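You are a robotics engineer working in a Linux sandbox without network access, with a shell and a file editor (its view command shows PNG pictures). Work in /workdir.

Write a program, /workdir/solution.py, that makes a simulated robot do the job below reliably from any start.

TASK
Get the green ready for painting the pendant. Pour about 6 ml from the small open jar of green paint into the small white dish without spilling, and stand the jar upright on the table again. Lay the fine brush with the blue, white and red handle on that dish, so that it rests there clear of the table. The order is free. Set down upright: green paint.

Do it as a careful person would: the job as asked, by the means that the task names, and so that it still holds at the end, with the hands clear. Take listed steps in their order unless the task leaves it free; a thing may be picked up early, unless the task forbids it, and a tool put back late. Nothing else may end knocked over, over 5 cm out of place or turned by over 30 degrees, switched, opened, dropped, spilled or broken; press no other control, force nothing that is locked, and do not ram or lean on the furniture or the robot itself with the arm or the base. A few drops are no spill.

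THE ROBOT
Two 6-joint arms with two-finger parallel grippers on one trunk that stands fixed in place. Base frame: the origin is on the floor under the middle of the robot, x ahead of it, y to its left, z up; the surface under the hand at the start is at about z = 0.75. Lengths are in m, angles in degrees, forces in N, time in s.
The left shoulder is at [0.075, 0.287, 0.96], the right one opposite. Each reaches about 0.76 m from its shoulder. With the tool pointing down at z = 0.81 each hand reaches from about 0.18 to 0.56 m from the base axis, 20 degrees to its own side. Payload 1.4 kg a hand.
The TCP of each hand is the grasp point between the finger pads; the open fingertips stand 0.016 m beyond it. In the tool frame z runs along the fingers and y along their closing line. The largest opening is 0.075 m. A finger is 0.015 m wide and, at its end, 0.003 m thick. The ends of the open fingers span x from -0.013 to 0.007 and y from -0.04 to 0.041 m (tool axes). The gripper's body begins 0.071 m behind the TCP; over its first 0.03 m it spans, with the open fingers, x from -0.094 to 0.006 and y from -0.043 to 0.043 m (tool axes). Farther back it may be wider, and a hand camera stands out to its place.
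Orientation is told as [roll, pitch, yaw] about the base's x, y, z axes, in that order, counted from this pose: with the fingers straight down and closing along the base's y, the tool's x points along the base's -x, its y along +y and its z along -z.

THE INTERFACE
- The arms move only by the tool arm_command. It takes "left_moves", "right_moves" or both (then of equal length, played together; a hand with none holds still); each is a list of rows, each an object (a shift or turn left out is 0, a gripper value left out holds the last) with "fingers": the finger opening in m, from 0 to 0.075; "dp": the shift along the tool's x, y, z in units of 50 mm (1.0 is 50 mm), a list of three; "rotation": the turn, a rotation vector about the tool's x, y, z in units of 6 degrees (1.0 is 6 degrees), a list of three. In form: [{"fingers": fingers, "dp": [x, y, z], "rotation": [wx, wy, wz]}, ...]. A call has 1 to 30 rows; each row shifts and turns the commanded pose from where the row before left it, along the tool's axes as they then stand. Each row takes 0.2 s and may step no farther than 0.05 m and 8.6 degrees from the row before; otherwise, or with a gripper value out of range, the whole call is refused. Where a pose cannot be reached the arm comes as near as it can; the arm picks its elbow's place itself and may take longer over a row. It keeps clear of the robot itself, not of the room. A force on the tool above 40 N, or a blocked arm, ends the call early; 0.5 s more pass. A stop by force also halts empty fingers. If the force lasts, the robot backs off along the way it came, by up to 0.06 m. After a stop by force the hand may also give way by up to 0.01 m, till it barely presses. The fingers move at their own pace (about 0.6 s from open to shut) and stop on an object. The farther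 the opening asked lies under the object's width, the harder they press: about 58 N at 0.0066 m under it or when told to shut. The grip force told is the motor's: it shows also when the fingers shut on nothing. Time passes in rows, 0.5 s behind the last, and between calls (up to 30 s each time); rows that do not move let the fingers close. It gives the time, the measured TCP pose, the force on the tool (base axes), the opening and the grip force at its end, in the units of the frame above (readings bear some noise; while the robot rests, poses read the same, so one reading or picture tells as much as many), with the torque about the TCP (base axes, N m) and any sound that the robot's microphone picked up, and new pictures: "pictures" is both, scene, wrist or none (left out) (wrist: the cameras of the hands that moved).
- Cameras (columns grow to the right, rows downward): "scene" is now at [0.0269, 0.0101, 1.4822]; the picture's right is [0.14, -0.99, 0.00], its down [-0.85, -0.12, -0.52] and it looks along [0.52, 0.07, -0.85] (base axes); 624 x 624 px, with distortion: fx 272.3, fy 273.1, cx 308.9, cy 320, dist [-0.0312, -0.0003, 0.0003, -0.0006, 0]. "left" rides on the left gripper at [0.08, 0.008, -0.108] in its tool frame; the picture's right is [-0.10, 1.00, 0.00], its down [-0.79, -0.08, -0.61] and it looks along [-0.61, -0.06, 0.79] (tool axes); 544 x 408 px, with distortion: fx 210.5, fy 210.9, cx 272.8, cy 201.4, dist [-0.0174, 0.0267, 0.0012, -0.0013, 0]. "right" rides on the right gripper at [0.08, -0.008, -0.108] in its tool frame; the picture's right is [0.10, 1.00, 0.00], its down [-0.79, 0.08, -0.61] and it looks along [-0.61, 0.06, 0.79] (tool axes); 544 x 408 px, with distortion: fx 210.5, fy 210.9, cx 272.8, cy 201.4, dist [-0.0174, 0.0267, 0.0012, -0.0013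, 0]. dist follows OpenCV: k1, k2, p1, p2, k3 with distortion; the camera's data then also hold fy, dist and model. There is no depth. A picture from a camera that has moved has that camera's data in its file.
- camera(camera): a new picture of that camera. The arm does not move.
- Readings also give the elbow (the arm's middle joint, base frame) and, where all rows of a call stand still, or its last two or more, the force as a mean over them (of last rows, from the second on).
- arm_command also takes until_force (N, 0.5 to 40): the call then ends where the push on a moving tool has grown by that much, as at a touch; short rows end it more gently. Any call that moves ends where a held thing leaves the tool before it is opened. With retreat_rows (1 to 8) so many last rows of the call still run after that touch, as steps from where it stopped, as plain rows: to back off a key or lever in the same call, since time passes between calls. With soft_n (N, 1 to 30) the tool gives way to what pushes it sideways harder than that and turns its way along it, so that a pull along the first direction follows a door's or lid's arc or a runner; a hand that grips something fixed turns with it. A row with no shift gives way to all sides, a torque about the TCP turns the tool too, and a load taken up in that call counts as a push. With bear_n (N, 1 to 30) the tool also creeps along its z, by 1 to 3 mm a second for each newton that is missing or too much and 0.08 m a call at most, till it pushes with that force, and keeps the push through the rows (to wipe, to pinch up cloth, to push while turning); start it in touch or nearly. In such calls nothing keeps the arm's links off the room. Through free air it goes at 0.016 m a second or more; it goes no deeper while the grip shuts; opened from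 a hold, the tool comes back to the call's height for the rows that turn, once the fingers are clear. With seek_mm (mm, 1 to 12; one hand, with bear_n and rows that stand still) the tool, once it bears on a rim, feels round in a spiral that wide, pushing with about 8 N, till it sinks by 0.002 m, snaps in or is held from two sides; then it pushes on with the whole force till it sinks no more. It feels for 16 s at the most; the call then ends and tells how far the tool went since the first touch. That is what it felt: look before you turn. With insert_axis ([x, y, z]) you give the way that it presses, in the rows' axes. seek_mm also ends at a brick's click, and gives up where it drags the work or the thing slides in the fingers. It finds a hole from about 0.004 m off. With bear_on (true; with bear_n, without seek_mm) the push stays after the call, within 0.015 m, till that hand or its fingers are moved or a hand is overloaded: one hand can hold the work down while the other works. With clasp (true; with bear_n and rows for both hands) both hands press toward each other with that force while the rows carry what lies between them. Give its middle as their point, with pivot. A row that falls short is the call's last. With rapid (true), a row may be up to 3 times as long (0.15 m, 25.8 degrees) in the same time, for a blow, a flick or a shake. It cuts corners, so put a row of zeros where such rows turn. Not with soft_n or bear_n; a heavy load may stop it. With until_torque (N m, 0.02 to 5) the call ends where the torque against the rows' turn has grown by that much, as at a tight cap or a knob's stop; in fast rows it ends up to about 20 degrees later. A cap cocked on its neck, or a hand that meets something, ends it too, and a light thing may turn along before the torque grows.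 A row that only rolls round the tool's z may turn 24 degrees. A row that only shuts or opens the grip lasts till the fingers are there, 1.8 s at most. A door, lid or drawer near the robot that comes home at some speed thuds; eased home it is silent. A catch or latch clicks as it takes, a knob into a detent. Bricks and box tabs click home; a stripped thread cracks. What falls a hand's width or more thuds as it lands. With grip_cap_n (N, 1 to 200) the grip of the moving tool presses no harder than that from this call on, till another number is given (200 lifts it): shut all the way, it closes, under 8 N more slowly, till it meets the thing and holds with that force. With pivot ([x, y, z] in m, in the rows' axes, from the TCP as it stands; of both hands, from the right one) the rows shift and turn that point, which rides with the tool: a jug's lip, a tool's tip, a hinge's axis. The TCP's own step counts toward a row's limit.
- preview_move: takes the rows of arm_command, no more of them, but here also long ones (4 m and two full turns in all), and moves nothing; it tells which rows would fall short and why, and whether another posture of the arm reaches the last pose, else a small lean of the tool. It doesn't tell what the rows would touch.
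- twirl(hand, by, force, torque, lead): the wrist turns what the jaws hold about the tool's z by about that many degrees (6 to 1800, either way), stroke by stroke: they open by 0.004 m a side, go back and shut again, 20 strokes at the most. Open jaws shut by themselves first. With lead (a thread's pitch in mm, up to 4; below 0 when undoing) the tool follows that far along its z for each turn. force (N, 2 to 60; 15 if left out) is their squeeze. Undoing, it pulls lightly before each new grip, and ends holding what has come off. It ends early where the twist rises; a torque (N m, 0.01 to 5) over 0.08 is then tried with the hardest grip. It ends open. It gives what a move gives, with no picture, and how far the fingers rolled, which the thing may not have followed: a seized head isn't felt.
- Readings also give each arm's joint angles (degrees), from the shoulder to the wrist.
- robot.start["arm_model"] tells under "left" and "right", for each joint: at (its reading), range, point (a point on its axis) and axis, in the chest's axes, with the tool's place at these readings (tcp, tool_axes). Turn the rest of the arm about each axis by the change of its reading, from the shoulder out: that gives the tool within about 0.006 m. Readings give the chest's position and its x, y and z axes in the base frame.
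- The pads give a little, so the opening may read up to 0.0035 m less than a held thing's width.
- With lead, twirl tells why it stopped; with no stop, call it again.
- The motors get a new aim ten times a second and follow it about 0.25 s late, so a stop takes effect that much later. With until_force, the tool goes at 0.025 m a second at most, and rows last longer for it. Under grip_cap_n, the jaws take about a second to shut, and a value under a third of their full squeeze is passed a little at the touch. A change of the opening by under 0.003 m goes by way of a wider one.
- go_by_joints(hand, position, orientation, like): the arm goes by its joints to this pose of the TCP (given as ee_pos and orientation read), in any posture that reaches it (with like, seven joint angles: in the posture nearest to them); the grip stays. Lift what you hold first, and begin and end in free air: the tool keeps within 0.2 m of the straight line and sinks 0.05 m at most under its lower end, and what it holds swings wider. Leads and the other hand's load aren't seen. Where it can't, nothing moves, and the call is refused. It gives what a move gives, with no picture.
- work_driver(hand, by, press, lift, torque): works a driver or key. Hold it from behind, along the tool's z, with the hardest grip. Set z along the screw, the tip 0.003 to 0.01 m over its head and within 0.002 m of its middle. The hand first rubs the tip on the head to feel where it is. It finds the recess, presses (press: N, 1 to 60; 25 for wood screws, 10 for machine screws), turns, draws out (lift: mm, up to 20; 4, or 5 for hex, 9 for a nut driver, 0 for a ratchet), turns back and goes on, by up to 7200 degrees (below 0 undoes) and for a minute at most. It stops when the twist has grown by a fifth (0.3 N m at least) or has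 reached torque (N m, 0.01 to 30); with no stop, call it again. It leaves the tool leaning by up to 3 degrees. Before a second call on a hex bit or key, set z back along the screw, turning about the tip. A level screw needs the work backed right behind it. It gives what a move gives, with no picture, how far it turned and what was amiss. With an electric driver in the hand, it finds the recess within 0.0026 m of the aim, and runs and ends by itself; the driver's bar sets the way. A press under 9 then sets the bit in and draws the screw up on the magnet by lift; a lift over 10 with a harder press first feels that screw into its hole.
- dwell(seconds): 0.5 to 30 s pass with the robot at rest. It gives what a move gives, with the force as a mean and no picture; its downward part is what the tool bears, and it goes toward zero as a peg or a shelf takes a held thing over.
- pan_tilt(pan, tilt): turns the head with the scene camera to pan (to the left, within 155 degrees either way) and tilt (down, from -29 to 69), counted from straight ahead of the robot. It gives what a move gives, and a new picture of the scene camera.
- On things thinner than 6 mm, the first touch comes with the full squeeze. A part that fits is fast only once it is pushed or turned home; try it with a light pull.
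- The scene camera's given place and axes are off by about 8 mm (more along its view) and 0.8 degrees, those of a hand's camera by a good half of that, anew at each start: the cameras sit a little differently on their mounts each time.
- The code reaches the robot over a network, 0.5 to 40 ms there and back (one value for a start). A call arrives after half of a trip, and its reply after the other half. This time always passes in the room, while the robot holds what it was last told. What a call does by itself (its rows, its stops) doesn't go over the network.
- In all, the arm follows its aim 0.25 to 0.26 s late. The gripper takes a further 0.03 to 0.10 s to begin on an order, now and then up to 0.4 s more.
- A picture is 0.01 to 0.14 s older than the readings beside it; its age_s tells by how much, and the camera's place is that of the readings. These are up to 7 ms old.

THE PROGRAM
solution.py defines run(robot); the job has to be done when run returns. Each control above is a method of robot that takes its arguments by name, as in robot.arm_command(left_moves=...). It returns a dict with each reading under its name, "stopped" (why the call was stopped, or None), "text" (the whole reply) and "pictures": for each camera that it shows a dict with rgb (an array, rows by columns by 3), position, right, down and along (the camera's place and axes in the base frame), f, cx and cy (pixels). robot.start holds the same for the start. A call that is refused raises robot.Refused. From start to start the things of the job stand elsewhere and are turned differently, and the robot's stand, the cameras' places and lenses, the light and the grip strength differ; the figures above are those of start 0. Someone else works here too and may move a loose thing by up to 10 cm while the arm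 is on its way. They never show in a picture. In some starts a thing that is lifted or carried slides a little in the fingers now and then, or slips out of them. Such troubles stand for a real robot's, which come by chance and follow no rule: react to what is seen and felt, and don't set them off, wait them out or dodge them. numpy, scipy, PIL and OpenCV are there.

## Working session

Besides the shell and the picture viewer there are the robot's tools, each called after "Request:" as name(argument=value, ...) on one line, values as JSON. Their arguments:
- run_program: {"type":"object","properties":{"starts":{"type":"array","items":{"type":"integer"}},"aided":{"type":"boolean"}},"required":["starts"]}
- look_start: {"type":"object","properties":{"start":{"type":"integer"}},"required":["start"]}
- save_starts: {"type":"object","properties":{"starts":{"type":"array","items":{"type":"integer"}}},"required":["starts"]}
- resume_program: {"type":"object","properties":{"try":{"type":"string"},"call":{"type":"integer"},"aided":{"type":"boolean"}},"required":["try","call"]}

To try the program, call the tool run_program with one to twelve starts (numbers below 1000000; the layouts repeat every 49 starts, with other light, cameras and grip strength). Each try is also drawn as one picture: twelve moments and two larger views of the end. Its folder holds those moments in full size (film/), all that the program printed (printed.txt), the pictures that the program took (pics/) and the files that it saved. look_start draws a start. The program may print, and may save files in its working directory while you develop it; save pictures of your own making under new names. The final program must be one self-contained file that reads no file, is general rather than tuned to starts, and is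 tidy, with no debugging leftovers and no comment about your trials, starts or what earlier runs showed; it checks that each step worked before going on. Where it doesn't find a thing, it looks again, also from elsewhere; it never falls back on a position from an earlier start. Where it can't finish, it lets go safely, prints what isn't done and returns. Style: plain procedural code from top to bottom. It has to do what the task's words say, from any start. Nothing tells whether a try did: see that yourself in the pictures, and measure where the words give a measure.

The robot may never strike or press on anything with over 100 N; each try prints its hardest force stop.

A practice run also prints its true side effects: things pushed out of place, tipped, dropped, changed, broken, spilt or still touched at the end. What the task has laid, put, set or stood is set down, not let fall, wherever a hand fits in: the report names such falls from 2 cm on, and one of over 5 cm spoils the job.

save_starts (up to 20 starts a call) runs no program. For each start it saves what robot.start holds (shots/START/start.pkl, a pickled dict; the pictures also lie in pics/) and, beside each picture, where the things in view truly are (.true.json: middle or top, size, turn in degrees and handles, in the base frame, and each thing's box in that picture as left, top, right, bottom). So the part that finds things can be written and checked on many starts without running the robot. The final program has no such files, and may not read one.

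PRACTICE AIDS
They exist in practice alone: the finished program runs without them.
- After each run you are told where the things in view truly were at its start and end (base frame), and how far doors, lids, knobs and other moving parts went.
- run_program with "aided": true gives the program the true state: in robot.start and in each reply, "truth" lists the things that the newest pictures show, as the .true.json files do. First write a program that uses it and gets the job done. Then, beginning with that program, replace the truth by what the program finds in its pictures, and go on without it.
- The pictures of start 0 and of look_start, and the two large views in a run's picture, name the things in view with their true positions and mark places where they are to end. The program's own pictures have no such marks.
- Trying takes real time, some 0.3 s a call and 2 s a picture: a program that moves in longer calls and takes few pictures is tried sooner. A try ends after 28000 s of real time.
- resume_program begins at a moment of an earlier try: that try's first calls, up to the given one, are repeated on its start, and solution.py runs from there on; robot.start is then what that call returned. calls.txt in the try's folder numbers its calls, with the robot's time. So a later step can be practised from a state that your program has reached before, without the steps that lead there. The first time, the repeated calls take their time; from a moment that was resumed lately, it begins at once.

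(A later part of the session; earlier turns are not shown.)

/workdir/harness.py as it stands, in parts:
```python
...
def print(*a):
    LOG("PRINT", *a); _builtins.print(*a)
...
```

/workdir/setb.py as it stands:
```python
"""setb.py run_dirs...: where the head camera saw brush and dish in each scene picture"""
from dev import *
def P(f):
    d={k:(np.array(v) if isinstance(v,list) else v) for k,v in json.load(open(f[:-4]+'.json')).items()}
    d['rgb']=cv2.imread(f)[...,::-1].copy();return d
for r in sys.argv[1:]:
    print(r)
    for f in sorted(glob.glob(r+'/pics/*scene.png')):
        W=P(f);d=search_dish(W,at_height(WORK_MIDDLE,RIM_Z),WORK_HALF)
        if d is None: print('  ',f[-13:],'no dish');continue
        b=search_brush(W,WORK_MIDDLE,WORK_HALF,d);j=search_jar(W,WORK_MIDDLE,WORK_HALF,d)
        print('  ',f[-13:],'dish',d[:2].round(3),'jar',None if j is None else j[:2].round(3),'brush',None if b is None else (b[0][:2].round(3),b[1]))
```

Request:
run_program(starts=[257,259,261,263,265,267,269,271,273,277,281,285], aided=false)

```text
start 257: the program ran to its end; ended at 158 s after 159 calls; force stops 0; side effects: none; picture: runs/057_start257/film.png
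truly, at the start (base frame, m): green paint jar middle [0.523, 0.023, 0.768], turned -44.0 degrees; mixing dish middle [0.32, 0.11, 0.763], turned 110.0 degrees; work table top [0.665, 0.0, 0.75], turned -90.0 degrees; fine paint brush middle [0.207, -0.196, 0.753], turned 58.0 degrees; half-painted pendant middle [0.45, -0.001, 0.751], turned -90.0 degrees; green paint jar lid middle [0.502, -0.097, 0.755], turned -90.0 degrees; flat paint brush middle [0.405, 0.335, 0.754], turned -98.0 degrees; resin brush middle [0.438, 0.335, 0.753], turned -94.0 degrees; blue paint jar lid middle [0.525, -0.275, 0.785], turned -80.0 degrees; wooden liner brush middle [0.415, -0.345, 0.753], turned 103.0 degrees; blue paint jar middle [0.525, -0.275, 0.768], turned -80.0 degrees; red and white earring middle [0.597, -0.174, 0.751], turned 122.0 degrees; cotton bud middle [0.485, -0.36, 0.752], turned 70.0 degrees; yellow paint jar lid middle [0.655, 0.128, 0.785], turned -68.0 degrees; cotton bud middle [0.508, -0.385, 0.752], turned 81.0 degrees; orange paint jar lid middle [0.664, 0.203, 0.785], turned -124.0 degrees
truly, at the end (base frame, m): green paint jar middle [0.523, 0.019, 0.768], turned -44.0 degrees; mixing dish middle [0.32, 0.11, 0.763], turned 111.0 degrees; work table top [0.665, 0.0, 0.75], turned -90.0 degrees; fine paint brush middle [0.315, 0.112, 0.778], turned 149.0 degrees; yellow pendant middle [0.48, 0.56, 0.805], turned -90.0 degrees; sponge middle [0.43, -0.5, 0.766]; banding wheel middle [0.48, 0.56, 0.798], turned to -0.0 degrees (shut 0.0, open 360.0); flat paint brush middle [0.405, 0.335, 0.754], turned -98.0 degrees; resin brush middle [0.438, 0.335, 0.753], turned -94.0 degrees; wooden liner brush middle [0.415, -0.345, 0.753], turned 103.0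 degrees; banding wheel base middle [0.48, 0.56, 0.768], turned -90.0 degrees; cotton bud middle [0.485, -0.36, 0.752], turned 70.0 degrees; pencil middle [0.38, 0.62, 0.754], turned -86.0 degrees; cotton bud middle [0.508, -0.385, 0.752], turned 81.0 degrees; necklace middle [0.522, -0.462, 0.752], turned -90.0 degrees; blue paint jar lid middle [0.525, -0.275, 0.785], turned -80.0 degrees
truly, parts that move: banding wheel turns from 0 (shut) to 360 (open) degrees: -0 at the start, -0 to -0 on the way, -0 at the end

start 259: the program ran to its end; ended at 205 s after 226 calls; force stops 0; side effects: none; picture: runs/057_start259/film.png
truly, at the start (base frame, m): green paint jar middle [0.418, -0.074, 0.768], turned 168.0 degrees; mixing dish middle [0.362, 0.174, 0.763], turned -21.0 degrees; work table top [0.715, 0.0, 0.75], turned -90.0 degrees; fine paint brush middle [0.213, -0.142, 0.753], turned -53.0 degrees; sponge middle [0.48, -0.5, 0.766]; wooden liner brush middle [0.465, -0.345, 0.753], turned 103.0 degrees; flat paint brush middle [0.455, 0.335, 0.754], turned -98.0 degrees; cotton bud middle [0.535, -0.36, 0.752], turned 70.0 degrees; half-painted pendant middle [0.5, -0.001, 0.751], turned -90.0 degrees; resin brush middle [0.488, 0.335, 0.753], turned -94.0 degrees; cotton bud middle [0.558, -0.385, 0.752], turned 81.0 degrees; necklace middle [0.572, -0.462, 0.752], turned -90.0 degrees; blue paint jar lid middle [0.575, -0.275, 0.785], turned -80.0 degrees; blue paint jar middle [0.575, -0.275, 0.768], turned -80.0 degrees; water glass middle [0.65, -0.365, 0.787], turned -90.0 degrees; green paint jar lid middle [0.552, -0.097, 0.755], turned -90.0 degrees
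truly, at the end (base frame, m): green paint jar middle [0.421, -0.073, 0.768], turned 165.0 degrees; mixing dish middle [0.362, 0.174, 0.763], turned -22.0 degrees; work table top [0.715, 0.0, 0.75], turned -90.0 degrees; fine paint brush middle [0.356, 0.178, 0.778], turned -19.0 degrees; sponge middle [0.48, -0.5, 0.766]; wooden liner brush middle [0.465, -0.345, 0.753], turned 103.0 degrees; yellow pendant middle [0.53, 0.56, 0.805], turned -90.0 degrees; flat paint brush middle [0.455, 0.335, 0.754], turned -98.0 degrees; banding wheel middle [0.53, 0.56, 0.798], turned to -0.0 degrees (shut 0.0, open 360.0); resin brush middle [0.488, 0.335, 0.753], turned -94.0 degrees; cotton bud middle [0.535, -0.36, 0.752], turned 70.0 degrees; pencil middle [0.43, 0.62, 0.754], turned -86.0 degrees; cotton bud middle [0.558, -0.385, 0.752], turned 81.0 degrees; necklace middle [0.572, -0.462, 0.752], turned -90.0 degrees; banding wheel base middle [0.53, 0.56, 0.768], turned -90.0 degrees; blue paint jar lid middle [0.575, -0.275, 0.785], turned -80.0 degrees
truly, parts that move: banding wheel turns from 0 (shut) to 360 (open) degrees: -0 at the start, -0 to -0 on the way, -0 at the end
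Setback: the brush is not where it was expected

start 261: the program ran to its end; ended at 244 s after 256 calls; force stops 0; side effects: pendant was pushed out of place; picture: runs/057_start261/film.png
truly, at the start (base frame, m): green paint jar middle [0.679, 0.03, 0.768], turned -176.0 degrees; mixing dish middle [0.299, 0.076, 0.763], turned -99.0 degrees; work table top [0.765, 0.05, 0.75], turned -90.0 degrees; fine paint brush middle [0.374, -0.081, 0.753], turned -127.0 degrees; wooden liner brush middle [0.515, -0.295, 0.753], turned 103.0 degrees; half-painted pendant middle [0.55, 0.048, 0.751], turned -90.0 degrees; green paint jar lid middle [0.602, -0.047, 0.755], turned -90.0 degrees; blue paint jar middle [0.625, -0.225, 0.768], turned -80.0 degrees; cotton bud middle [0.585, -0.31, 0.752], turned 70.0 degrees; cotton bud middle [0.608, -0.335, 0.752], turned 81.0 degrees
truly, at the end (base frame, m): green paint jar middle [0.664, 0.156, 0.768], turned 96.0 degrees; mixing dish middle [0.299, 0.076, 0.763], turned -99.0 degrees; work table top [0.765, 0.05, 0.75], turned -90.0 degrees; fine paint brush middle [0.3, 0.077, 0.778], turned -64.0 degrees; flat paint brush middle [0.505, 0.385, 0.754], turned -98.0 degrees; sponge middle [0.53, -0.45, 0.766]; resin brush middle [0.538, 0.385, 0.753], turned -94.0 degrees; wooden liner brush middle [0.515, -0.295, 0.753], turned 103.0 degrees; yellow pendant middle [0.58, 0.61, 0.805], turned -90.0 degrees; banding wheel middle [0.58, 0.61, 0.798], turned to -0.0 degrees (shut 0.0, open 360.0); pencil middle [0.48, 0.67, 0.754], turned -86.0 degrees; banding wheel base middle [0.58, 0.61, 0.768], turned -90.0 degrees; cotton bud middle [0.585, -0.31, 0.752], turned 70.0 degrees; necklace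 middle [0.622, -0.412, 0.752], turned -90.0 degrees; cotton bud middle [0.608, -0.335, 0.752], turned 81.0 degrees; blue paint jar lid middle [0.625, -0.225, 0.785], turned -80.0 degrees
truly, parts that move: banding wheel turns from 0 (shut) to 360 (open) degrees: -0 at the start, -0 to -0 on the way, -0 at the end
Setback: the jar has left the fingers
Setback: the brush is not where it was expected

start 263: the program ran to its end; ended at 176 s after 187 calls; force stops 0; side effects: none; picture: runs/057_start263/film.png
truly, at the start (base frame, m): green paint jar middle [0.457, -0.13, 0.768], turned -131.0 degrees; mixing dish middle [0.47, 0.128, 0.763], turned -78.0 degrees; work table top [0.715, 0.0, 0.75], turned -90.0 degrees; fine paint brush middle [0.371, 0.041, 0.753], turned 110.0 degrees; sponge middle [0.48, -0.5, 0.766]; wooden liner brush middle [0.465, -0.345, 0.753], turned 103.0 degrees; flat paint brush middle [0.455, 0.335, 0.754], turned -98.0 degrees; half-painted pendant middle [0.5, -0.001, 0.751], turned -90.0 degrees; cotton bud middle [0.535, -0.36, 0.752], turned 70.0 degrees; resin brush middle [0.488, 0.335, 0.753], turned -94.0 degrees; cotton bud middle [0.558, -0.385, 0.752], turned 81.0 degrees; necklace middle [0.572, -0.462, 0.752], turned -90.0 degrees; blue paint jar lid middle [0.575, -0.275, 0.785], turned -80.0 degrees; blue paint jar middle [0.575, -0.275, 0.768], turned -80.0 degrees; green paint jar lid middle [0.552, -0.097, 0.755], turned -90.0 degrees; water glass middle [0.65, -0.365, 0.787], turned -90.0 degrees
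truly, at the end (base frame, m): green paint jar middle [0.461, -0.134, 0.768], turned -131.0 degrees; mixing dish middle [0.47, 0.128, 0.763], turned -77.0 degrees; work table top [0.715, 0.0, 0.75], turned -90.0 degrees; fine paint brush middle [0.465, 0.135, 0.778], turned 126.0 degrees; sponge middle [0.48, -0.5, 0.766]; flat paint brush middle [0.455, 0.335, 0.754], turned -98.0 degrees; yellow pendant middle [0.53, 0.56, 0.805], turned -90.0 degrees; wooden liner brush middle [0.465, -0.345, 0.753], turned 103.0 degrees; banding wheel middle [0.53, 0.56, 0.798], turned to -0.0 degrees (shut 0.0, open 360.0); resin brush middle [0.488, 0.335, 0.753], turned -94.0 degrees; pencil middle [0.43, 0.62, 0.754], turned -86.0 degrees; banding wheel base middle [0.53, 0.56, 0.768], turned -90.0 degrees; cotton bud middle [0.535, -0.36, 0.752], turned 70.0 degrees; cotton bud middle [0.558, -0.385, 0.752], turned 81.0 degrees; necklace middle [0.572, -0.462, 0.752], turned -90.0 degrees; blue paint jar lid middle [0.575, -0.275, 0.785], turned -80.0 degrees
truly, parts that move: banding wheel turns from 0 (shut) to 360 (open) degrees: -0 at the start, -0 to -0 on the way, -0 at the end

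start 265: the program ran to its end; ended at 191 s after 182 calls; force stops 0; side effects: none; picture: runs/057_start265/film.png
truly, at the start (base frame, m): green paint jar middle [0.635, 0.009, 0.768], turned -28.0 degrees; mixing dish middle [0.335, 0.137, 0.763], turned -37.0 degrees; work table top [0.715, 0.05, 0.75], turned -90.0 degrees; fine paint brush middle [0.281, -0.086, 0.753], turned -2.0 degrees; sponge middle [0.48, -0.45, 0.766]; flat paint brush middle [0.455, 0.385, 0.754], turned -98.0 degrees; wooden liner brush middle [0.465, -0.295, 0.753], turned 103.0 degrees; half-painted pendant middle [0.5, 0.049, 0.751], turned -90.0 degrees; resin brush middle [0.488, 0.385, 0.753], turned -94.0 degrees; cotton bud middle [0.535, -0.31, 0.752], turned 70.0 degrees; necklace middle [0.572, -0.412, 0.752], turned -90.0 degrees; cotton bud middle [0.558, -0.335, 0.752], turned 81.0 degrees; blue paint jar lid middle [0.575, -0.225, 0.785], turned -80.0 degrees; green paint jar lid middle [0.552, -0.047, 0.755], turned -90.0 degrees; blue paint jar middle [0.575, -0.225, 0.768], turned -80.0 degrees; yellow paint jar lid middle [0.705, 0.178, 0.785], turned -68.0 degrees
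truly, at the end (base frame, m): green paint jar middle [0.641, 0.003, 0.768], turned -29.0 degrees; mixing dish middle [0.335, 0.137, 0.763], turned -37.0 degrees; work table top [0.715, 0.05, 0.75], turned -90.0 degrees; fine paint brush middle [0.336, 0.134, 0.778], turned 27.0 degrees; sponge middle [0.48, -0.45, 0.766]; flat paint brush middle [0.455, 0.385, 0.754], turned -98.0 degrees; wooden liner brush middle [0.465, -0.295, 0.753], turned 103.0 degrees; resin brush middle [0.488, 0.385, 0.753], turned -94.0 degrees; yellow pendant middle [0.53, 0.61, 0.805], turned -90.0 degrees; banding wheel middle [0.53, 0.61, 0.798], turned to -0.0 degrees (shut 0.0, open 360.0); cotton bud middle [0.535, -0.31, 0.752], turned 70.0 degrees; necklace middle [0.572, -0.412, 0.752], turned -90.0 degrees; cotton bud middle [0.558, -0.335, 0.752], turned 81.0 degrees; pencil middle [0.43, 0.67, 0.754], turned -86.0 degrees; banding wheel base middle [0.53, 0.61, 0.768], turned -90.0 degrees; blue paint jar lid middle [0.575, -0.225, 0.785], turned -80.0 degrees
truly, parts that move: banding wheel turns from 0 (shut) to 360 (open) degrees: -0 at the start, -0 to -0 on the way, -0 at the end; hair dryer switch slides from 0 (shut) to 24 (open) mm: -0 at the start, -0 to -0 on the way, -0 at the end

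start 267: the program ran to its end; ended at 195 s after 184 calls; force stops 0; side effects: none; picture: runs/057_start267/film.png
truly, at the start (base frame, m): green paint jar middle [0.417, -0.203, 0.768], turned 49.0 degrees; mixing dish middle [0.315, 0.028, 0.763], turned -95.0 degrees; work table top [0.665, -0.05, 0.75], turned -90.0 degrees; fine paint brush middle [0.292, -0.174, 0.753], turned 39.0 degrees; half-painted pendant middle [0.45, -0.051, 0.751], turned -90.0 degrees; green paint jar lid middle [0.502, -0.147, 0.755], turned -90.0 degrees; flat paint brush middle [0.405, 0.285, 0.754], turned -98.0 degrees; resin brush middle [0.438, 0.285, 0.753], turned -94.0 degrees; blue paint jar lid middle [0.525, -0.325, 0.785], turned -80.0 degrees; wooden liner brush middle [0.415, -0.395, 0.753], turned 103.0 degrees; blue paint jar middle [0.525, -0.325, 0.768], turned -80.0 degrees; red and white earring middle [0.597, -0.224, 0.751], turned 122.0 degrees; cotton bud middle [0.485, -0.41, 0.752], turned 70.0 degrees; yellow paint jar lid middle [0.655, 0.078, 0.785], turned -68.0 degrees; cotton bud middle [0.508, -0.435, 0.752], turned 81.0 degrees
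truly, at the end (base frame, m): green paint jar middle [0.424, -0.206, 0.768], turned 49.0 degrees; mixing dish middle [0.315, 0.028, 0.763], turned -95.0 degrees; work table top [0.665, -0.05, 0.75], turned -90.0 degrees; fine paint brush middle [0.319, 0.03, 0.778], turned 86.0 degrees; yellow pendant middle [0.48, 0.51, 0.805], turned -90.0 degrees; banding wheel middle [0.48, 0.51, 0.798], turned to -0.0 degrees (shut 0.0, open 360.0); wooden liner brush middle [0.415, -0.395, 0.753], turned 103.0 degrees; sponge middle [0.43, -0.55, 0.766]; pencil middle [0.38, 0.57, 0.754], turned -86.0 degrees; banding wheel base middle [0.48, 0.51, 0.768], turned -90.0 degrees; cotton bud middle [0.485, -0.41, 0.752], turned 70.0 degrees; flat paint brush middle [0.405, 0.285, 0.754], turned -98.0 degrees; cotton bud middle [0.508, -0.435, 0.752], turned 81.0 degrees; blue paint jar lid middle [0.525, -0.325, 0.785], turned -80.0 degrees; resin brush middle [0.438, 0.285, 0.753], turned -94.0 degrees; necklace middle [0.522, -0.512, 0.752], turned -90.0 degrees
truly, parts that move: banding wheel turns from 0 (shut) to 360 (open) degrees: -0 at the start, -0 to -0 on the way, -0 at the end
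Setback: the brush is not where it was expected

start 269: the program ran to its end; ended at 197 s after 246 calls; force stops 0; side effects: none; picture: runs/057_start269/film.png
truly, at the start (base frame, m): green paint jar middle [0.42, -0.121, 0.768], turned -162.0 degrees; mixing dish middle [0.251, 0.118, 0.763], turned -76.0 degrees; work table top [0.665, 0.0, 0.75], turned -90.0 degrees; fine paint brush middle [0.217, -0.104, 0.753], turned -141.0 degrees; sponge middle [0.43, -0.5, 0.766]; wooden liner brush middle [0.415, -0.345, 0.753], turned 103.0 degrees; half-painted pendant middle [0.45, -0.001, 0.751], turned -90.0 degrees; cotton bud middle [0.485, -0.36, 0.752], turned 70.0 degrees; flat paint brush middle [0.405, 0.335, 0.754], turned -98.0 degrees; cotton bud middle [0.508, -0.385, 0.752], turned 81.0 degrees; necklace middle [0.522, -0.462, 0.752], turned -90.0 degrees; resin brush middle [0.438, 0.335, 0.753], turned -94.0 degrees; blue paint jar lid middle [0.525, -0.275, 0.785], turned -80.0 degrees; blue paint jar middle [0.525, -0.275, 0.768], turned -80.0 degrees; green paint jar lid middle [0.502, -0.097, 0.755], turned -90.0 degrees; water glass middle [0.6, -0.365, 0.787], turned -90.0 degrees
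truly, at the end (base frame, m): green paint jar middle [0.428, -0.121, 0.768], turned -177.0 degrees; mixing dish middle [0.25, 0.118, 0.763], turned -77.0 degrees; work table top [0.665, 0.0, 0.75], turned -90.0 degrees; fine paint brush middle [0.24, 0.128, 0.778], turned 153.0 degrees; sponge middle [0.43, -0.5, 0.766]; wooden liner brush middle [0.415, -0.345, 0.753], turned 103.0 degrees; yellow pendant middle [0.48, 0.56, 0.805], turned -90.0 degrees; banding wheel middle [0.48, 0.56, 0.798], turned to -0.0 degrees (shut 0.0, open 360.0); flat paint brush middle [0.405, 0.335, 0.754], turned -98.0 degrees; cotton bud middle [0.485, -0.36, 0.752], turned 70.0 degrees; cotton bud middle [0.508, -0.385, 0.752], turned 81.0 degrees; resin brush middle [0.438, 0.335, 0.753], turned -94.0 degrees; necklace middle [0.522, -0.462, 0.752], turned -90.0 degrees; banding wheel base middle [0.48, 0.56, 0.768], turned -90.0 degrees; blue paint jar lid middle [0.525, -0.275, 0.785], turned -80.0 degrees; pencil middle [0.38, 0.62, 0.754], turned -86.0 degrees
truly, parts that move: banding wheel turns from 0 (shut) to 360 (open) degrees: -0 at the start, -0 to -0 on the way, -0 at the end
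Setback: the jar has slid in the fingers

start 271: the program ran to its end; ended at 177 s after 168 calls; force stops 0; side effects: none; picture: runs/057_start271/film.png
truly, at the start (base frame, m): green paint jar middle [0.671, 0.007, 0.768], turned -24.0 degrees; mixing dish middle [0.325, 0.053, 0.763], turned -35.0 degrees; work table top [0.765, 0.0, 0.75], turned -90.0 degrees; fine paint brush middle [0.375, -0.165, 0.753], turned -19.0 degrees; half-painted pendant middle [0.55, -0.002, 0.751], turned -90.0 degrees; flat paint brush middle [0.505, 0.335, 0.754], turned -98.0 degrees; green paint jar lid middle [0.602, -0.097, 0.755], turned -90.0 degrees; resin brush middle [0.538, 0.335, 0.753], turned -94.0 degrees; wooden liner brush middle [0.515, -0.345, 0.753], turned 103.0 degrees
truly, at the end (base frame, m): green paint jar middle [0.682, -0.001, 0.768], turned -23.0 degrees; mixing dish middle [0.325, 0.053, 0.763], turned -35.0 degrees; work table top [0.765, 0.0, 0.75], turned -90.0 degrees; fine paint brush middle [0.324, 0.055, 0.778], turned 22.0 degrees; sponge middle [0.53, -0.5, 0.766]; wooden liner brush middle [0.515, -0.345, 0.753], turned 103.0 degrees; flat paint brush middle [0.505, 0.335, 0.754], turned -98.0 degrees; yellow pendant middle [0.58, 0.56, 0.805], turned -90.0 degrees; banding wheel middle [0.58, 0.56, 0.798], turned to -0.0 degrees (shut 0.0, open 360.0); resin brush middle [0.538, 0.335, 0.753], turned -94.0 degrees; pencil middle [0.48, 0.62, 0.754], turned -86.0 degrees; cotton bud middle [0.585, -0.36, 0.752], turned 70.0 degrees; banding wheel base middle [0.58, 0.56, 0.768], turned -90.0 degrees; cotton bud middle [0.608, -0.385, 0.752], turned 81.0 degrees; necklace middle [0.622, -0.462, 0.752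], turned -90.0 degrees; blue paint jar lid middle [0.625, -0.275, 0.785], turned -80.0 degrees
truly, parts that move: banding wheel turns from 0 (shut) to 360 (open) degrees: -0 at the start, -0 to -0 on the way, -0 at the end

start 273: the program ran to its end; ended at 175 s after 200 calls; force stops 0; side effects: none; picture: runs/057_start273/film.png
truly, at the start (base frame, m): green paint jar middle [0.627, -0.052, 0.768], turned 79.0 degrees; mixing dish middle [0.247, 0.086, 0.763], turned -127.0 degrees; work table top [0.715, 0.0, 0.75], turned -90.0 degrees; fine paint brush middle [0.295, -0.157, 0.753], turned 107.0 degrees; half-painted pendant middle [0.5, -0.001, 0.751], turned -90.0 degrees; flat paint brush middle [0.455, 0.335, 0.754], turned -98.0 degrees; green paint jar lid middle [0.552, -0.097, 0.755], turned -90.0 degrees; wooden liner brush middle [0.465, -0.345, 0.753], turned 103.0 degrees; resin brush middle [0.488, 0.335, 0.753], turned -94.0 degrees; blue paint jar lid middle [0.575, -0.275, 0.785], turned -80.0 degrees; blue paint jar middle [0.575, -0.275, 0.768], turned -80.0 degrees; cotton bud middle [0.535, -0.36, 0.752], turned 70.0 degrees; red and white earring middle [0.647, -0.174, 0.751], turned 122.0 degrees; cotton bud middle [0.558, -0.385, 0.752], turned 81.0 degrees
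truly, at the end (base frame, m): green paint jar middle [0.626, -0.064, 0.768], turned 79.0 degrees; mixing dish middle [0.247, 0.086, 0.763], turned -127.0 degrees; work table top [0.715, 0.0, 0.75], turned -90.0 degrees; fine paint brush middle [0.247, 0.087, 0.778], turned 64.0 degrees; sponge middle [0.48, -0.5, 0.766]; wooden liner brush middle [0.465, -0.345, 0.753], turned 103.0 degrees; flat paint brush middle [0.455, 0.335, 0.754], turned -98.0 degrees; yellow pendant middle [0.53, 0.56, 0.805], turned -90.0 degrees; banding wheel middle [0.53, 0.56, 0.798], turned to -0.0 degrees (shut 0.0, open 360.0); resin brush middle [0.488, 0.335, 0.753], turned -94.0 degrees; cotton bud middle [0.535, -0.36, 0.752], turned 70.0 degrees; pencil middle [0.43, 0.62, 0.754], turned -86.0 degrees; cotton bud middle [0.558, -0.385, 0.752], turned 81.0 degrees; necklace middle [0.572, -0.462, 0.752], turned -90.0 degrees; banding wheel base middle [0.53, 0.56, 0.768], turned -90.0 degrees; blue paint jar lid middle [0.575, -0.275, 0.785], turned -80.0 degrees
truly, parts that move: banding wheel turns from 0 (shut) to 360 (open) degrees: -0 at the start, -0 to -0 on the way, -0 at the end

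start 277: the program ran to its end; ended at 160 s after 154 calls; force stops 0; side effects: none; picture: runs/057_start277/film.png
truly, at the start (base frame, m): green paint jar middle [0.573, 0.018, 0.768], turned -119.0 degrees; mixing dish middle [0.406, -0.029, 0.763], turned 83.0 degrees; work table top [0.715, -0.05, 0.75], turned -90.0 degrees; fine paint brush middle [0.242, -0.04, 0.753], turned -175.0 degrees; half-painted pendant middle [0.5, -0.051, 0.751], turned -90.0 degrees; flat paint brush middle [0.455, 0.285, 0.754], turned -98.0 degrees; resin brush middle [0.488, 0.285, 0.753], turned -94.0 degrees; green paint jar lid middle [0.552, -0.147, 0.755], turned -90.0 degrees
truly, at the end (base frame, m): green paint jar middle [0.576, 0.024, 0.768], turned -117.0 degrees; mixing dish middle [0.406, -0.029, 0.763], turned 83.0 degrees; work table top [0.715, -0.05, 0.75], turned -90.0 degrees; fine paint brush middle [0.4, -0.022, 0.778], turned 154.0 degrees; yellow pendant middle [0.53, 0.51, 0.805], turned -90.0 degrees; banding wheel middle [0.53, 0.51, 0.798], turned to -0.0 degrees (shut 0.0, open 360.0); pencil middle [0.43, 0.57, 0.754], turned -86.0 degrees; wooden liner brush middle [0.465, -0.395, 0.753], turned 103.0 degrees; flat paint brush middle [0.455, 0.285, 0.754], turned -98.0 degrees; sponge middle [0.48, -0.55, 0.766]; banding wheel base middle [0.53, 0.51, 0.768], turned -90.0 degrees; resin brush middle [0.488, 0.285, 0.753], turned -94.0 degrees; cotton bud middle [0.535, -0.41, 0.752], turned 70.0 degrees; cotton bud middle [0.558, -0.435, 0.752], turned 81.0 degrees; blue paint jar lid middle [0.575, -0.325, 0.785], turned -80.0 degrees; necklace middle [0.572, -0.512, 0.752], turned -90.0 degrees
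truly, parts that move: banding wheel turns from 0 (shut) to 360 (open) degrees: -0 at the start, -0 to -0 on the way, -0 at the end

start 281: the program ran to its end; ended at 175 s after 162 calls; force stops 0; side effects: none; picture: runs/057_start281/film.png
truly, at the start (base frame, m): green paint jar middle [0.665, 0.016, 0.768], turned 29.0 degrees; mixing dish middle [0.403, 0.083, 0.763], turned -64.0 degrees; work table top [0.715, 0.0, 0.75], turned -90.0 degrees; fine paint brush middle [0.272, -0.074, 0.753], turned 162.0 degrees; flat paint brush middle [0.455, 0.335, 0.754], turned -98.0 degrees; resin brush middle [0.488, 0.335, 0.753], turned -94.0 degrees; half-painted pendant middle [0.5, -0.001, 0.751], turned -90.0 degrees; green paint jar lid middle [0.552, -0.097, 0.755], turned -90.0 degrees; wooden liner brush middle [0.465, -0.345, 0.753], turned 103.0 degrees; blue paint jar lid middle [0.575, -0.275, 0.785], turned -80.0 degrees; blue paint jar middle [0.575, -0.275, 0.768], turned -80.0 degrees; cotton bud middle [0.535, -0.36, 0.752], turned 70.0 degrees; red and white earring middle [0.647, -0.174, 0.751], turned 122.0 degrees; cotton bud middle [0.558, -0.385, 0.752], turned 81.0 degrees; yellow paint jar lid middle [0.705, 0.128, 0.785], turned -68.0 degrees; orange paint jar lid middle [0.714, 0.203, 0.785], turned -124.0 degrees
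truly, at the end (base frame, m): green paint jar middle [0.667, 0.007, 0.768], turned 28.0 degrees; mixing dish middle [0.403, 0.083, 0.763], turned -65.0 degrees; work table top [0.715, 0.0, 0.75], turned -90.0 degrees; fine paint brush middle [0.391, 0.084, 0.778], turned 152.0 degrees; sponge middle [0.48, -0.5, 0.766]; wooden liner brush middle [0.465, -0.345, 0.753], turned 103.0 degrees; flat paint brush middle [0.455, 0.335, 0.754], turned -98.0 degrees; yellow pendant middle [0.53, 0.56, 0.805], turned -90.0 degrees; banding wheel middle [0.53, 0.56, 0.798], turned to -0.0 degrees (shut 0.0, open 360.0); cotton bud middle [0.535, -0.36, 0.752], turned 70.0 degrees; resin brush middle [0.488, 0.335, 0.753], turned -94.0 degrees; cotton bud middle [0.558, -0.385, 0.752], turned 81.0 degrees; pencil middle [0.43, 0.62, 0.754], turned -86.0 degrees; necklace middle [0.572, -0.462, 0.752], turned -90.0 degrees; banding wheel base middle [0.53, 0.56, 0.768], turned -90.0 degrees; blue paint jar lid middle [0.575, -0.275, 0.785], turned -80.0 degrees
truly, parts that move: banding wheel turns from 0 (shut) to 360 (open) degrees: -0 at the start, -0 to -0 on the way, -0 at the end

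start 285: the program ran to its end; ended at 175 s after 176 calls; force stops 0; side effects: none; picture: runs/057_start285/film.png
truly, at the start (base frame, m): green paint jar middle [0.595, -0.045, 0.768], turned -44.0 degrees; mixing dish middle [0.339, 0.159, 0.763], turned -93.0 degrees; work table top [0.665, 0.0, 0.75], turned -90.0 degrees; fine paint brush middle [0.416, -0.141, 0.753], turned -96.0 degrees; half-painted pendant middle [0.45, -0.001, 0.751], turned -90.0 degrees; green paint jar lid middle [0.502, -0.097, 0.755], turned -90.0 degrees; blue paint jar lid middle [0.525, -0.275, 0.785], turned -80.0 degrees; flat paint brush middle [0.405, 0.335, 0.754], turned -98.0 degrees; wooden liner brush middle [0.415, -0.345, 0.753], turned 103.0 degrees; blue paint jar middle [0.525, -0.275, 0.768], turned -80.0 degrees; resin brush middle [0.438, 0.335, 0.753], turned -94.0 degrees; red and white earring middle [0.597, -0.174, 0.751], turned 122.0 degrees; cotton bud middle [0.485, -0.36, 0.752], turned 70.0 degrees; cotton bud middle [0.508, -0.385, 0.752], turned 81.0 degrees; red and green earring middle [0.638, -0.226, 0.751], turned -70.0 degrees; water glass middle [0.6, -0.365, 0.787], turned -90.0 degrees
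truly, at the end (base frame, m): green paint jar middle [0.599, -0.046, 0.768], turned -45.0 degrees; mixing dish middle [0.338, 0.158, 0.763], turned -97.0 degrees; work table top [0.665, 0.0, 0.75], turned -90.0 degrees; fine paint brush middle [0.345, 0.15, 0.778], turned -40.0 degrees; sponge middle [0.43, -0.5, 0.766]; yellow pendant middle [0.48, 0.56, 0.805], turned -90.0 degrees; flat paint brush middle [0.405, 0.335, 0.754], turned -98.0 degrees; banding wheel middle [0.48, 0.56, 0.798], turned to -0.0 degrees (shut 0.0, open 360.0); wooden liner brush middle [0.415, -0.345, 0.753], turned 103.0 degrees; resin brush middle [0.438, 0.335, 0.753], turned -94.0 degrees; cotton bud middle [0.485, -0.36, 0.752], turned 70.0 degrees; banding wheel base middle [0.48, 0.56, 0.768], turned -90.0 degrees; cotton bud middle [0.508, -0.385, 0.752], turned 81.0 degrees; necklace middle [0.522, -0.462, 0.752], turned -90.0 degrees; pencil middle [0.38, 0.62, 0.754], turned -86.0 degrees; blue paint jar lid middle [0.525, -0.275, 0.785], turned -80.0 degrees
truly, parts that move: banding wheel turns from 0 (shut) to 360 (open) degrees: -0 at the start, -0 to -0 on the way, -0 at the end
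```

View /workdir/runs/057_start261/film.png

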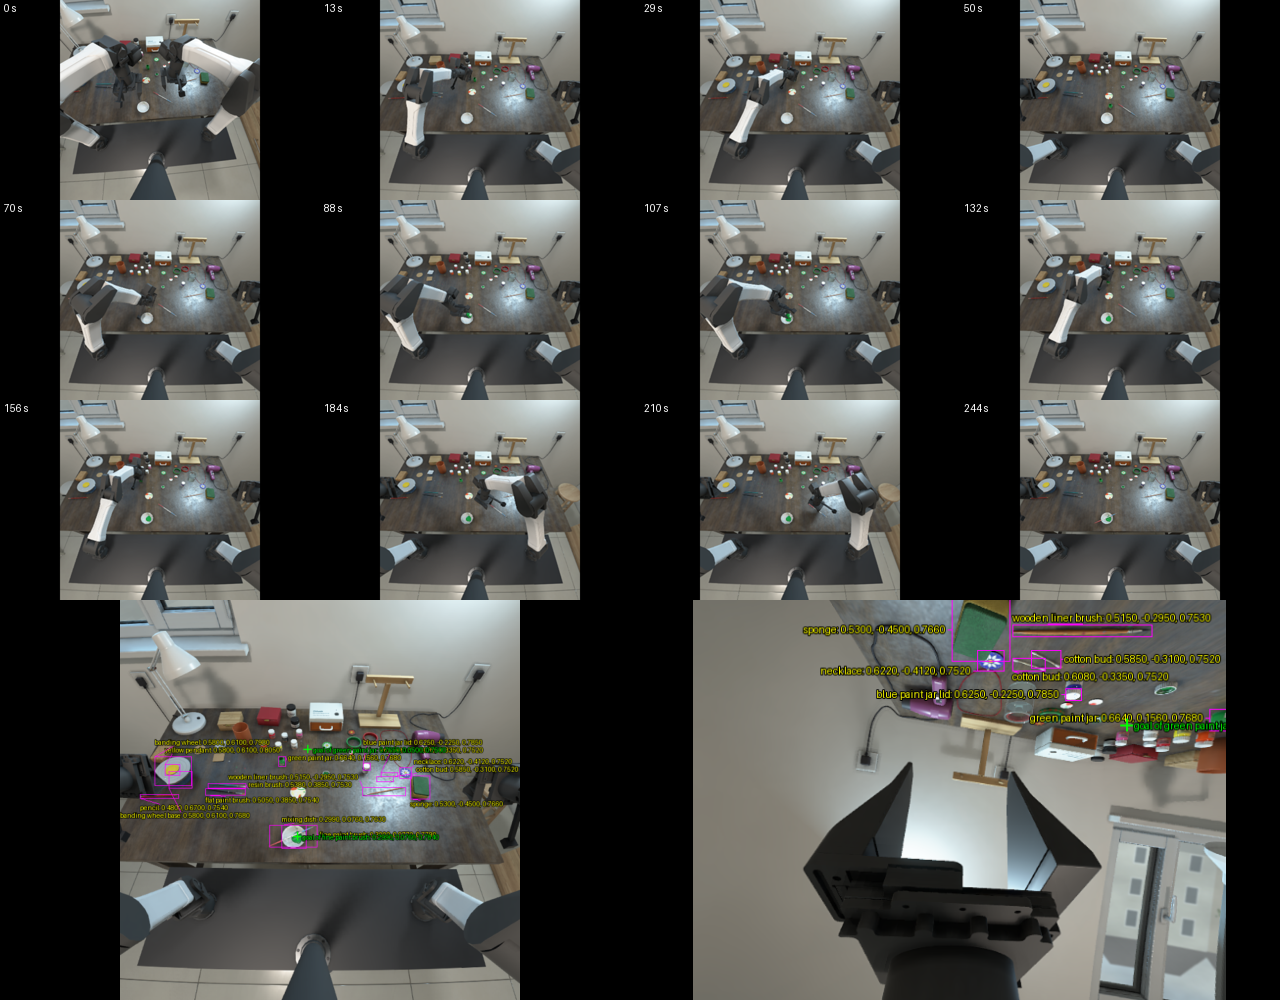

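```bash
cd /workdir && ls runs/057_start261/pics | grep png | tr '\n' ' '; echo; cut -c1-150 runs/057_start261/calls.txt | head -30; sed -i 's/^def P(f):/np.set_printoptions(precision=3)\ndef P(f):/' setb.py; python setb.py runs/056_start247 runs/056_start250 runs/056_start253 runs/056_start256 runs/057_start261; cat mont.py
```

```text
000_left.png 000_right.png 000_scene.png 002_left.png 005_right.png 006_scene.png 024_left.png 034_left.png 039_left.png 044_left.png 051_left.png 053_left.png 056_left.png 058_left.png 066_scene.png 079_left.png 084_left.png 088_left.png 091_left.png 096_left.png 098_left.png 100_left.png 108_left.png 112_left.png 122_left.png 127_left.png 129_left.png 132_left.png 134_left.png 153_left.png 155_left.png 174_left.png 177_scene.png 203_right.png 209_right.png 215_scene.png 230_right.png 237_right.png 239_right.png 257_right.png 262_right.png 264_right.png 283_right.png 
1 2.6 s arm_command
2 3.3 s arm_command
3 5.9 s arm_command
4 6.6 s arm_command
5 7.7 s pan_tilt
6 8.0 s preview_move
7 8.0 s preview_move
8 8.0 s preview_move
9 8.0 s preview_move
10 8.0 s preview_move
11 8.1 s preview_move
12 8.1 s preview_move
13 8.1 s preview_move
14 8.1 s preview_move
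15 8.1 s preview_move
16 8.1 s preview_move
17 8.1 s preview_move
18 8.1 s preview_move
19 8.2 s preview_move
20 9.3 s arm_command
21 13.4 s arm_command
22 14.1 s arm_command
23 15.0 s preview_move
24 15.1 s preview_move
25 15.1 s preview_move
26 15.1 s preview_move
27 15.1 s preview_move
28 15.1 s preview_move
29 15.1 s preview_move
30 15.2 s preview_move
runs/056_start247
   000_scene.png dish [0.414 0.094] jar [ 0.439 -0.123] brush (array([ 0.268, -0.175]), 129)
   006_scene.png dish [0.412 0.094] jar [ 0.439 -0.123] brush (array([ 0.267, -0.176]), 129)
   108_scene.png dish [0.412 0.094] jar [ 0.442 -0.126] brush (array([ 0.267, -0.176]), 129)
   139_scene.png dish [0.412 0.094] jar [ 0.442 -0.126] brush (array([ 0.238, -0.258]), 132)
runs/056_start250
   000_scene.png dish [ 0.332 -0.054] jar [0.61  0.018] brush None
   006_scene.png dish [ 0.33  -0.052] jar [0.61  0.018] brush (array([ 0.46, -0.14]), 111)
   118_scene.png dish [ 0.33  -0.052] jar [0.616 0.024] brush (array([ 0.46, -0.14]), 111)
   150_scene.png dish [ 0.33  -0.052] jar [0.616 0.024] brush (array([ 0.521, -0.131]), 111)
runs/056_start253
   000_scene.png dish [0.298 0.134] jar [0.718 0.003] brush (array([ 0.275, -0.077]), 90)
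   006_scene.png dish [0.298 0.132] jar [0.721 0.003] brush (array([ 0.275, -0.079]), 90)
   091_scene.png dish [0.298 0.132] jar [0.643 0.078] brush (array([ 0.275, -0.079]), 90)
   197_scene.png dish [0.298 0.132] jar [0.643 0.081] brush (array([ 0.275, -0.079]), 90)
   230_scene.png dish [0.298 0.132] jar [0.643 0.081] brush (array([ 0.309, -0.159]), 90)
runs/056_start256
   000_scene.png dish [0.372 0.088] jar [ 0.439 -0.063] brush (array([ 0.349, -0.149]), 114)
   006_scene.png dish [0.368 0.088] jar [ 0.436 -0.063] brush (array([ 0.345, -0.149]), 114)
   099_scene.png dish [0.368 0.088] jar [ 0.442 -0.063] brush (array([ 0.345, -0.149]), 114)
   131_scene.png dish [0.368 0.088] jar [ 0.442 -0.063] brush (array([ 0.306, -0.204]), 117)
runs/057_start261
   000_scene.png dish [0.306 0.086] jar [0.691 0.039] brush (array([ 0.381, -0.07 ]), 54)
   006_scene.png dish [0.304 0.088] jar [0.688 0.042] brush (array([ 0.379, -0.069]), 54)
   066_scene.png dish [0.304 0.088] jar [0.409 0.066] brush (array([ 0.379, -0.069]), 54)
   177_scene.png dish [0.304 0.088] jar [0.679 0.168] brush (array([ 0.379, -0.069]), 54)
   215_scene.png dish [0.304 0.088] jar [0.679 0.168] brush (array([ 0.373, -0.154]), 48)
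import sys,glob
from PIL import Image,ImageDraw
# usage: mont.py cols scale crop(x0,y0,x1,y1|-) files
cols=int(sys.argv[1]);sc=float(sys.argv[2]);crop=sys.argv[3];fs=sys.argv[4:]
ims=[]
for f in fs:
    im=Image.open(f).convert('RGB')
    if crop!='-': im=im.crop(tuple(map(int,crop.split(','))))
    if 'left' in f or 'right' in f: im=im.rotate(180)
    im=im.resize((int(im.width*sc),int(im.height*sc)),Image.BICUBIC)
    ImageDraw.Draw(im).text((2,2),f[-28:],fill=(255,255,0));ims.append(im)
w=max(i.width for i in ims);h=max(i.height for i in ims)
W=Image.new('RGB',(w*cols,h*((len(ims)+cols-1)//cols)))
for i,im in enumerate(ims):W.paste(im,((i%cols)*w,(i//cols)*h))
W.save('/workdir/pics/m.png')
```

```bash
cd /workdir && r=runs/057_start261/pics; python mont.py 3 0.8 - $r/039_left.png $r/044_left.png $r/051_left.png $r/053_left.png $r/056_left.png $r/058_left.png $r/079_left.png $r/084_left.png $r/129_left.png; cp pics/m.png pics/m1.png; python mont.py 3 4 230,230,340,400 $r/006_scene.png $r/066_scene.png $r/177_scene.png; sed -n 44,68p runs/057_start261/calls.txt; for n in 039 044 051 053 056 058; do python -c "
import json;d=json.load(open('$r/${n}_left.json'));print('$n',[round(x,4) for x in d['position']],[round(x,3) for x in d['along']])"; done
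```

```text
44 26.4 s preview_move
45 29.1 s arm_command
46 29.9 s arm_command
47 32.8 s arm_command
48 33.6 s arm_command
49 36.0 s arm_command
50 36.7 s arm_command
51 39.2 s arm_command
52 39.9 s arm_command
53 42.1 s arm_command
54 43.4 s arm_command
55 44.5 s arm_command
56 48.0 s arm_command
57 49.3 s arm_command
58 50.4 s pan_tilt
59 50.6 s preview_move
60 50.6 s preview_move
61 50.6 s preview_move
62 50.6 s preview_move
63 50.6 s preview_move
64 50.6 s preview_move
65 50.7 s preview_move
66 50.7 s preview_move
67 50.7 s preview_move
68 52.0 s arm_command
039 [0.5764, 0.121, 0.7867] [0.735, -0.677, -0.05]
044 [0.5768, 0.1158, 0.7807] [0.735, -0.676, -0.052]
051 [0.5675, 0.1192, 0.8] [0.735, -0.675, -0.068]
053 [0.5001, 0.1117, 0.8143] [0.728, -0.682, -0.066]
056 [0.4364, 0.1098, 0.8118] [0.727, -0.685, -0.05]
058 [0.3707, 0.1161, 0.8145] [0.717, -0.694, -0.065]
```

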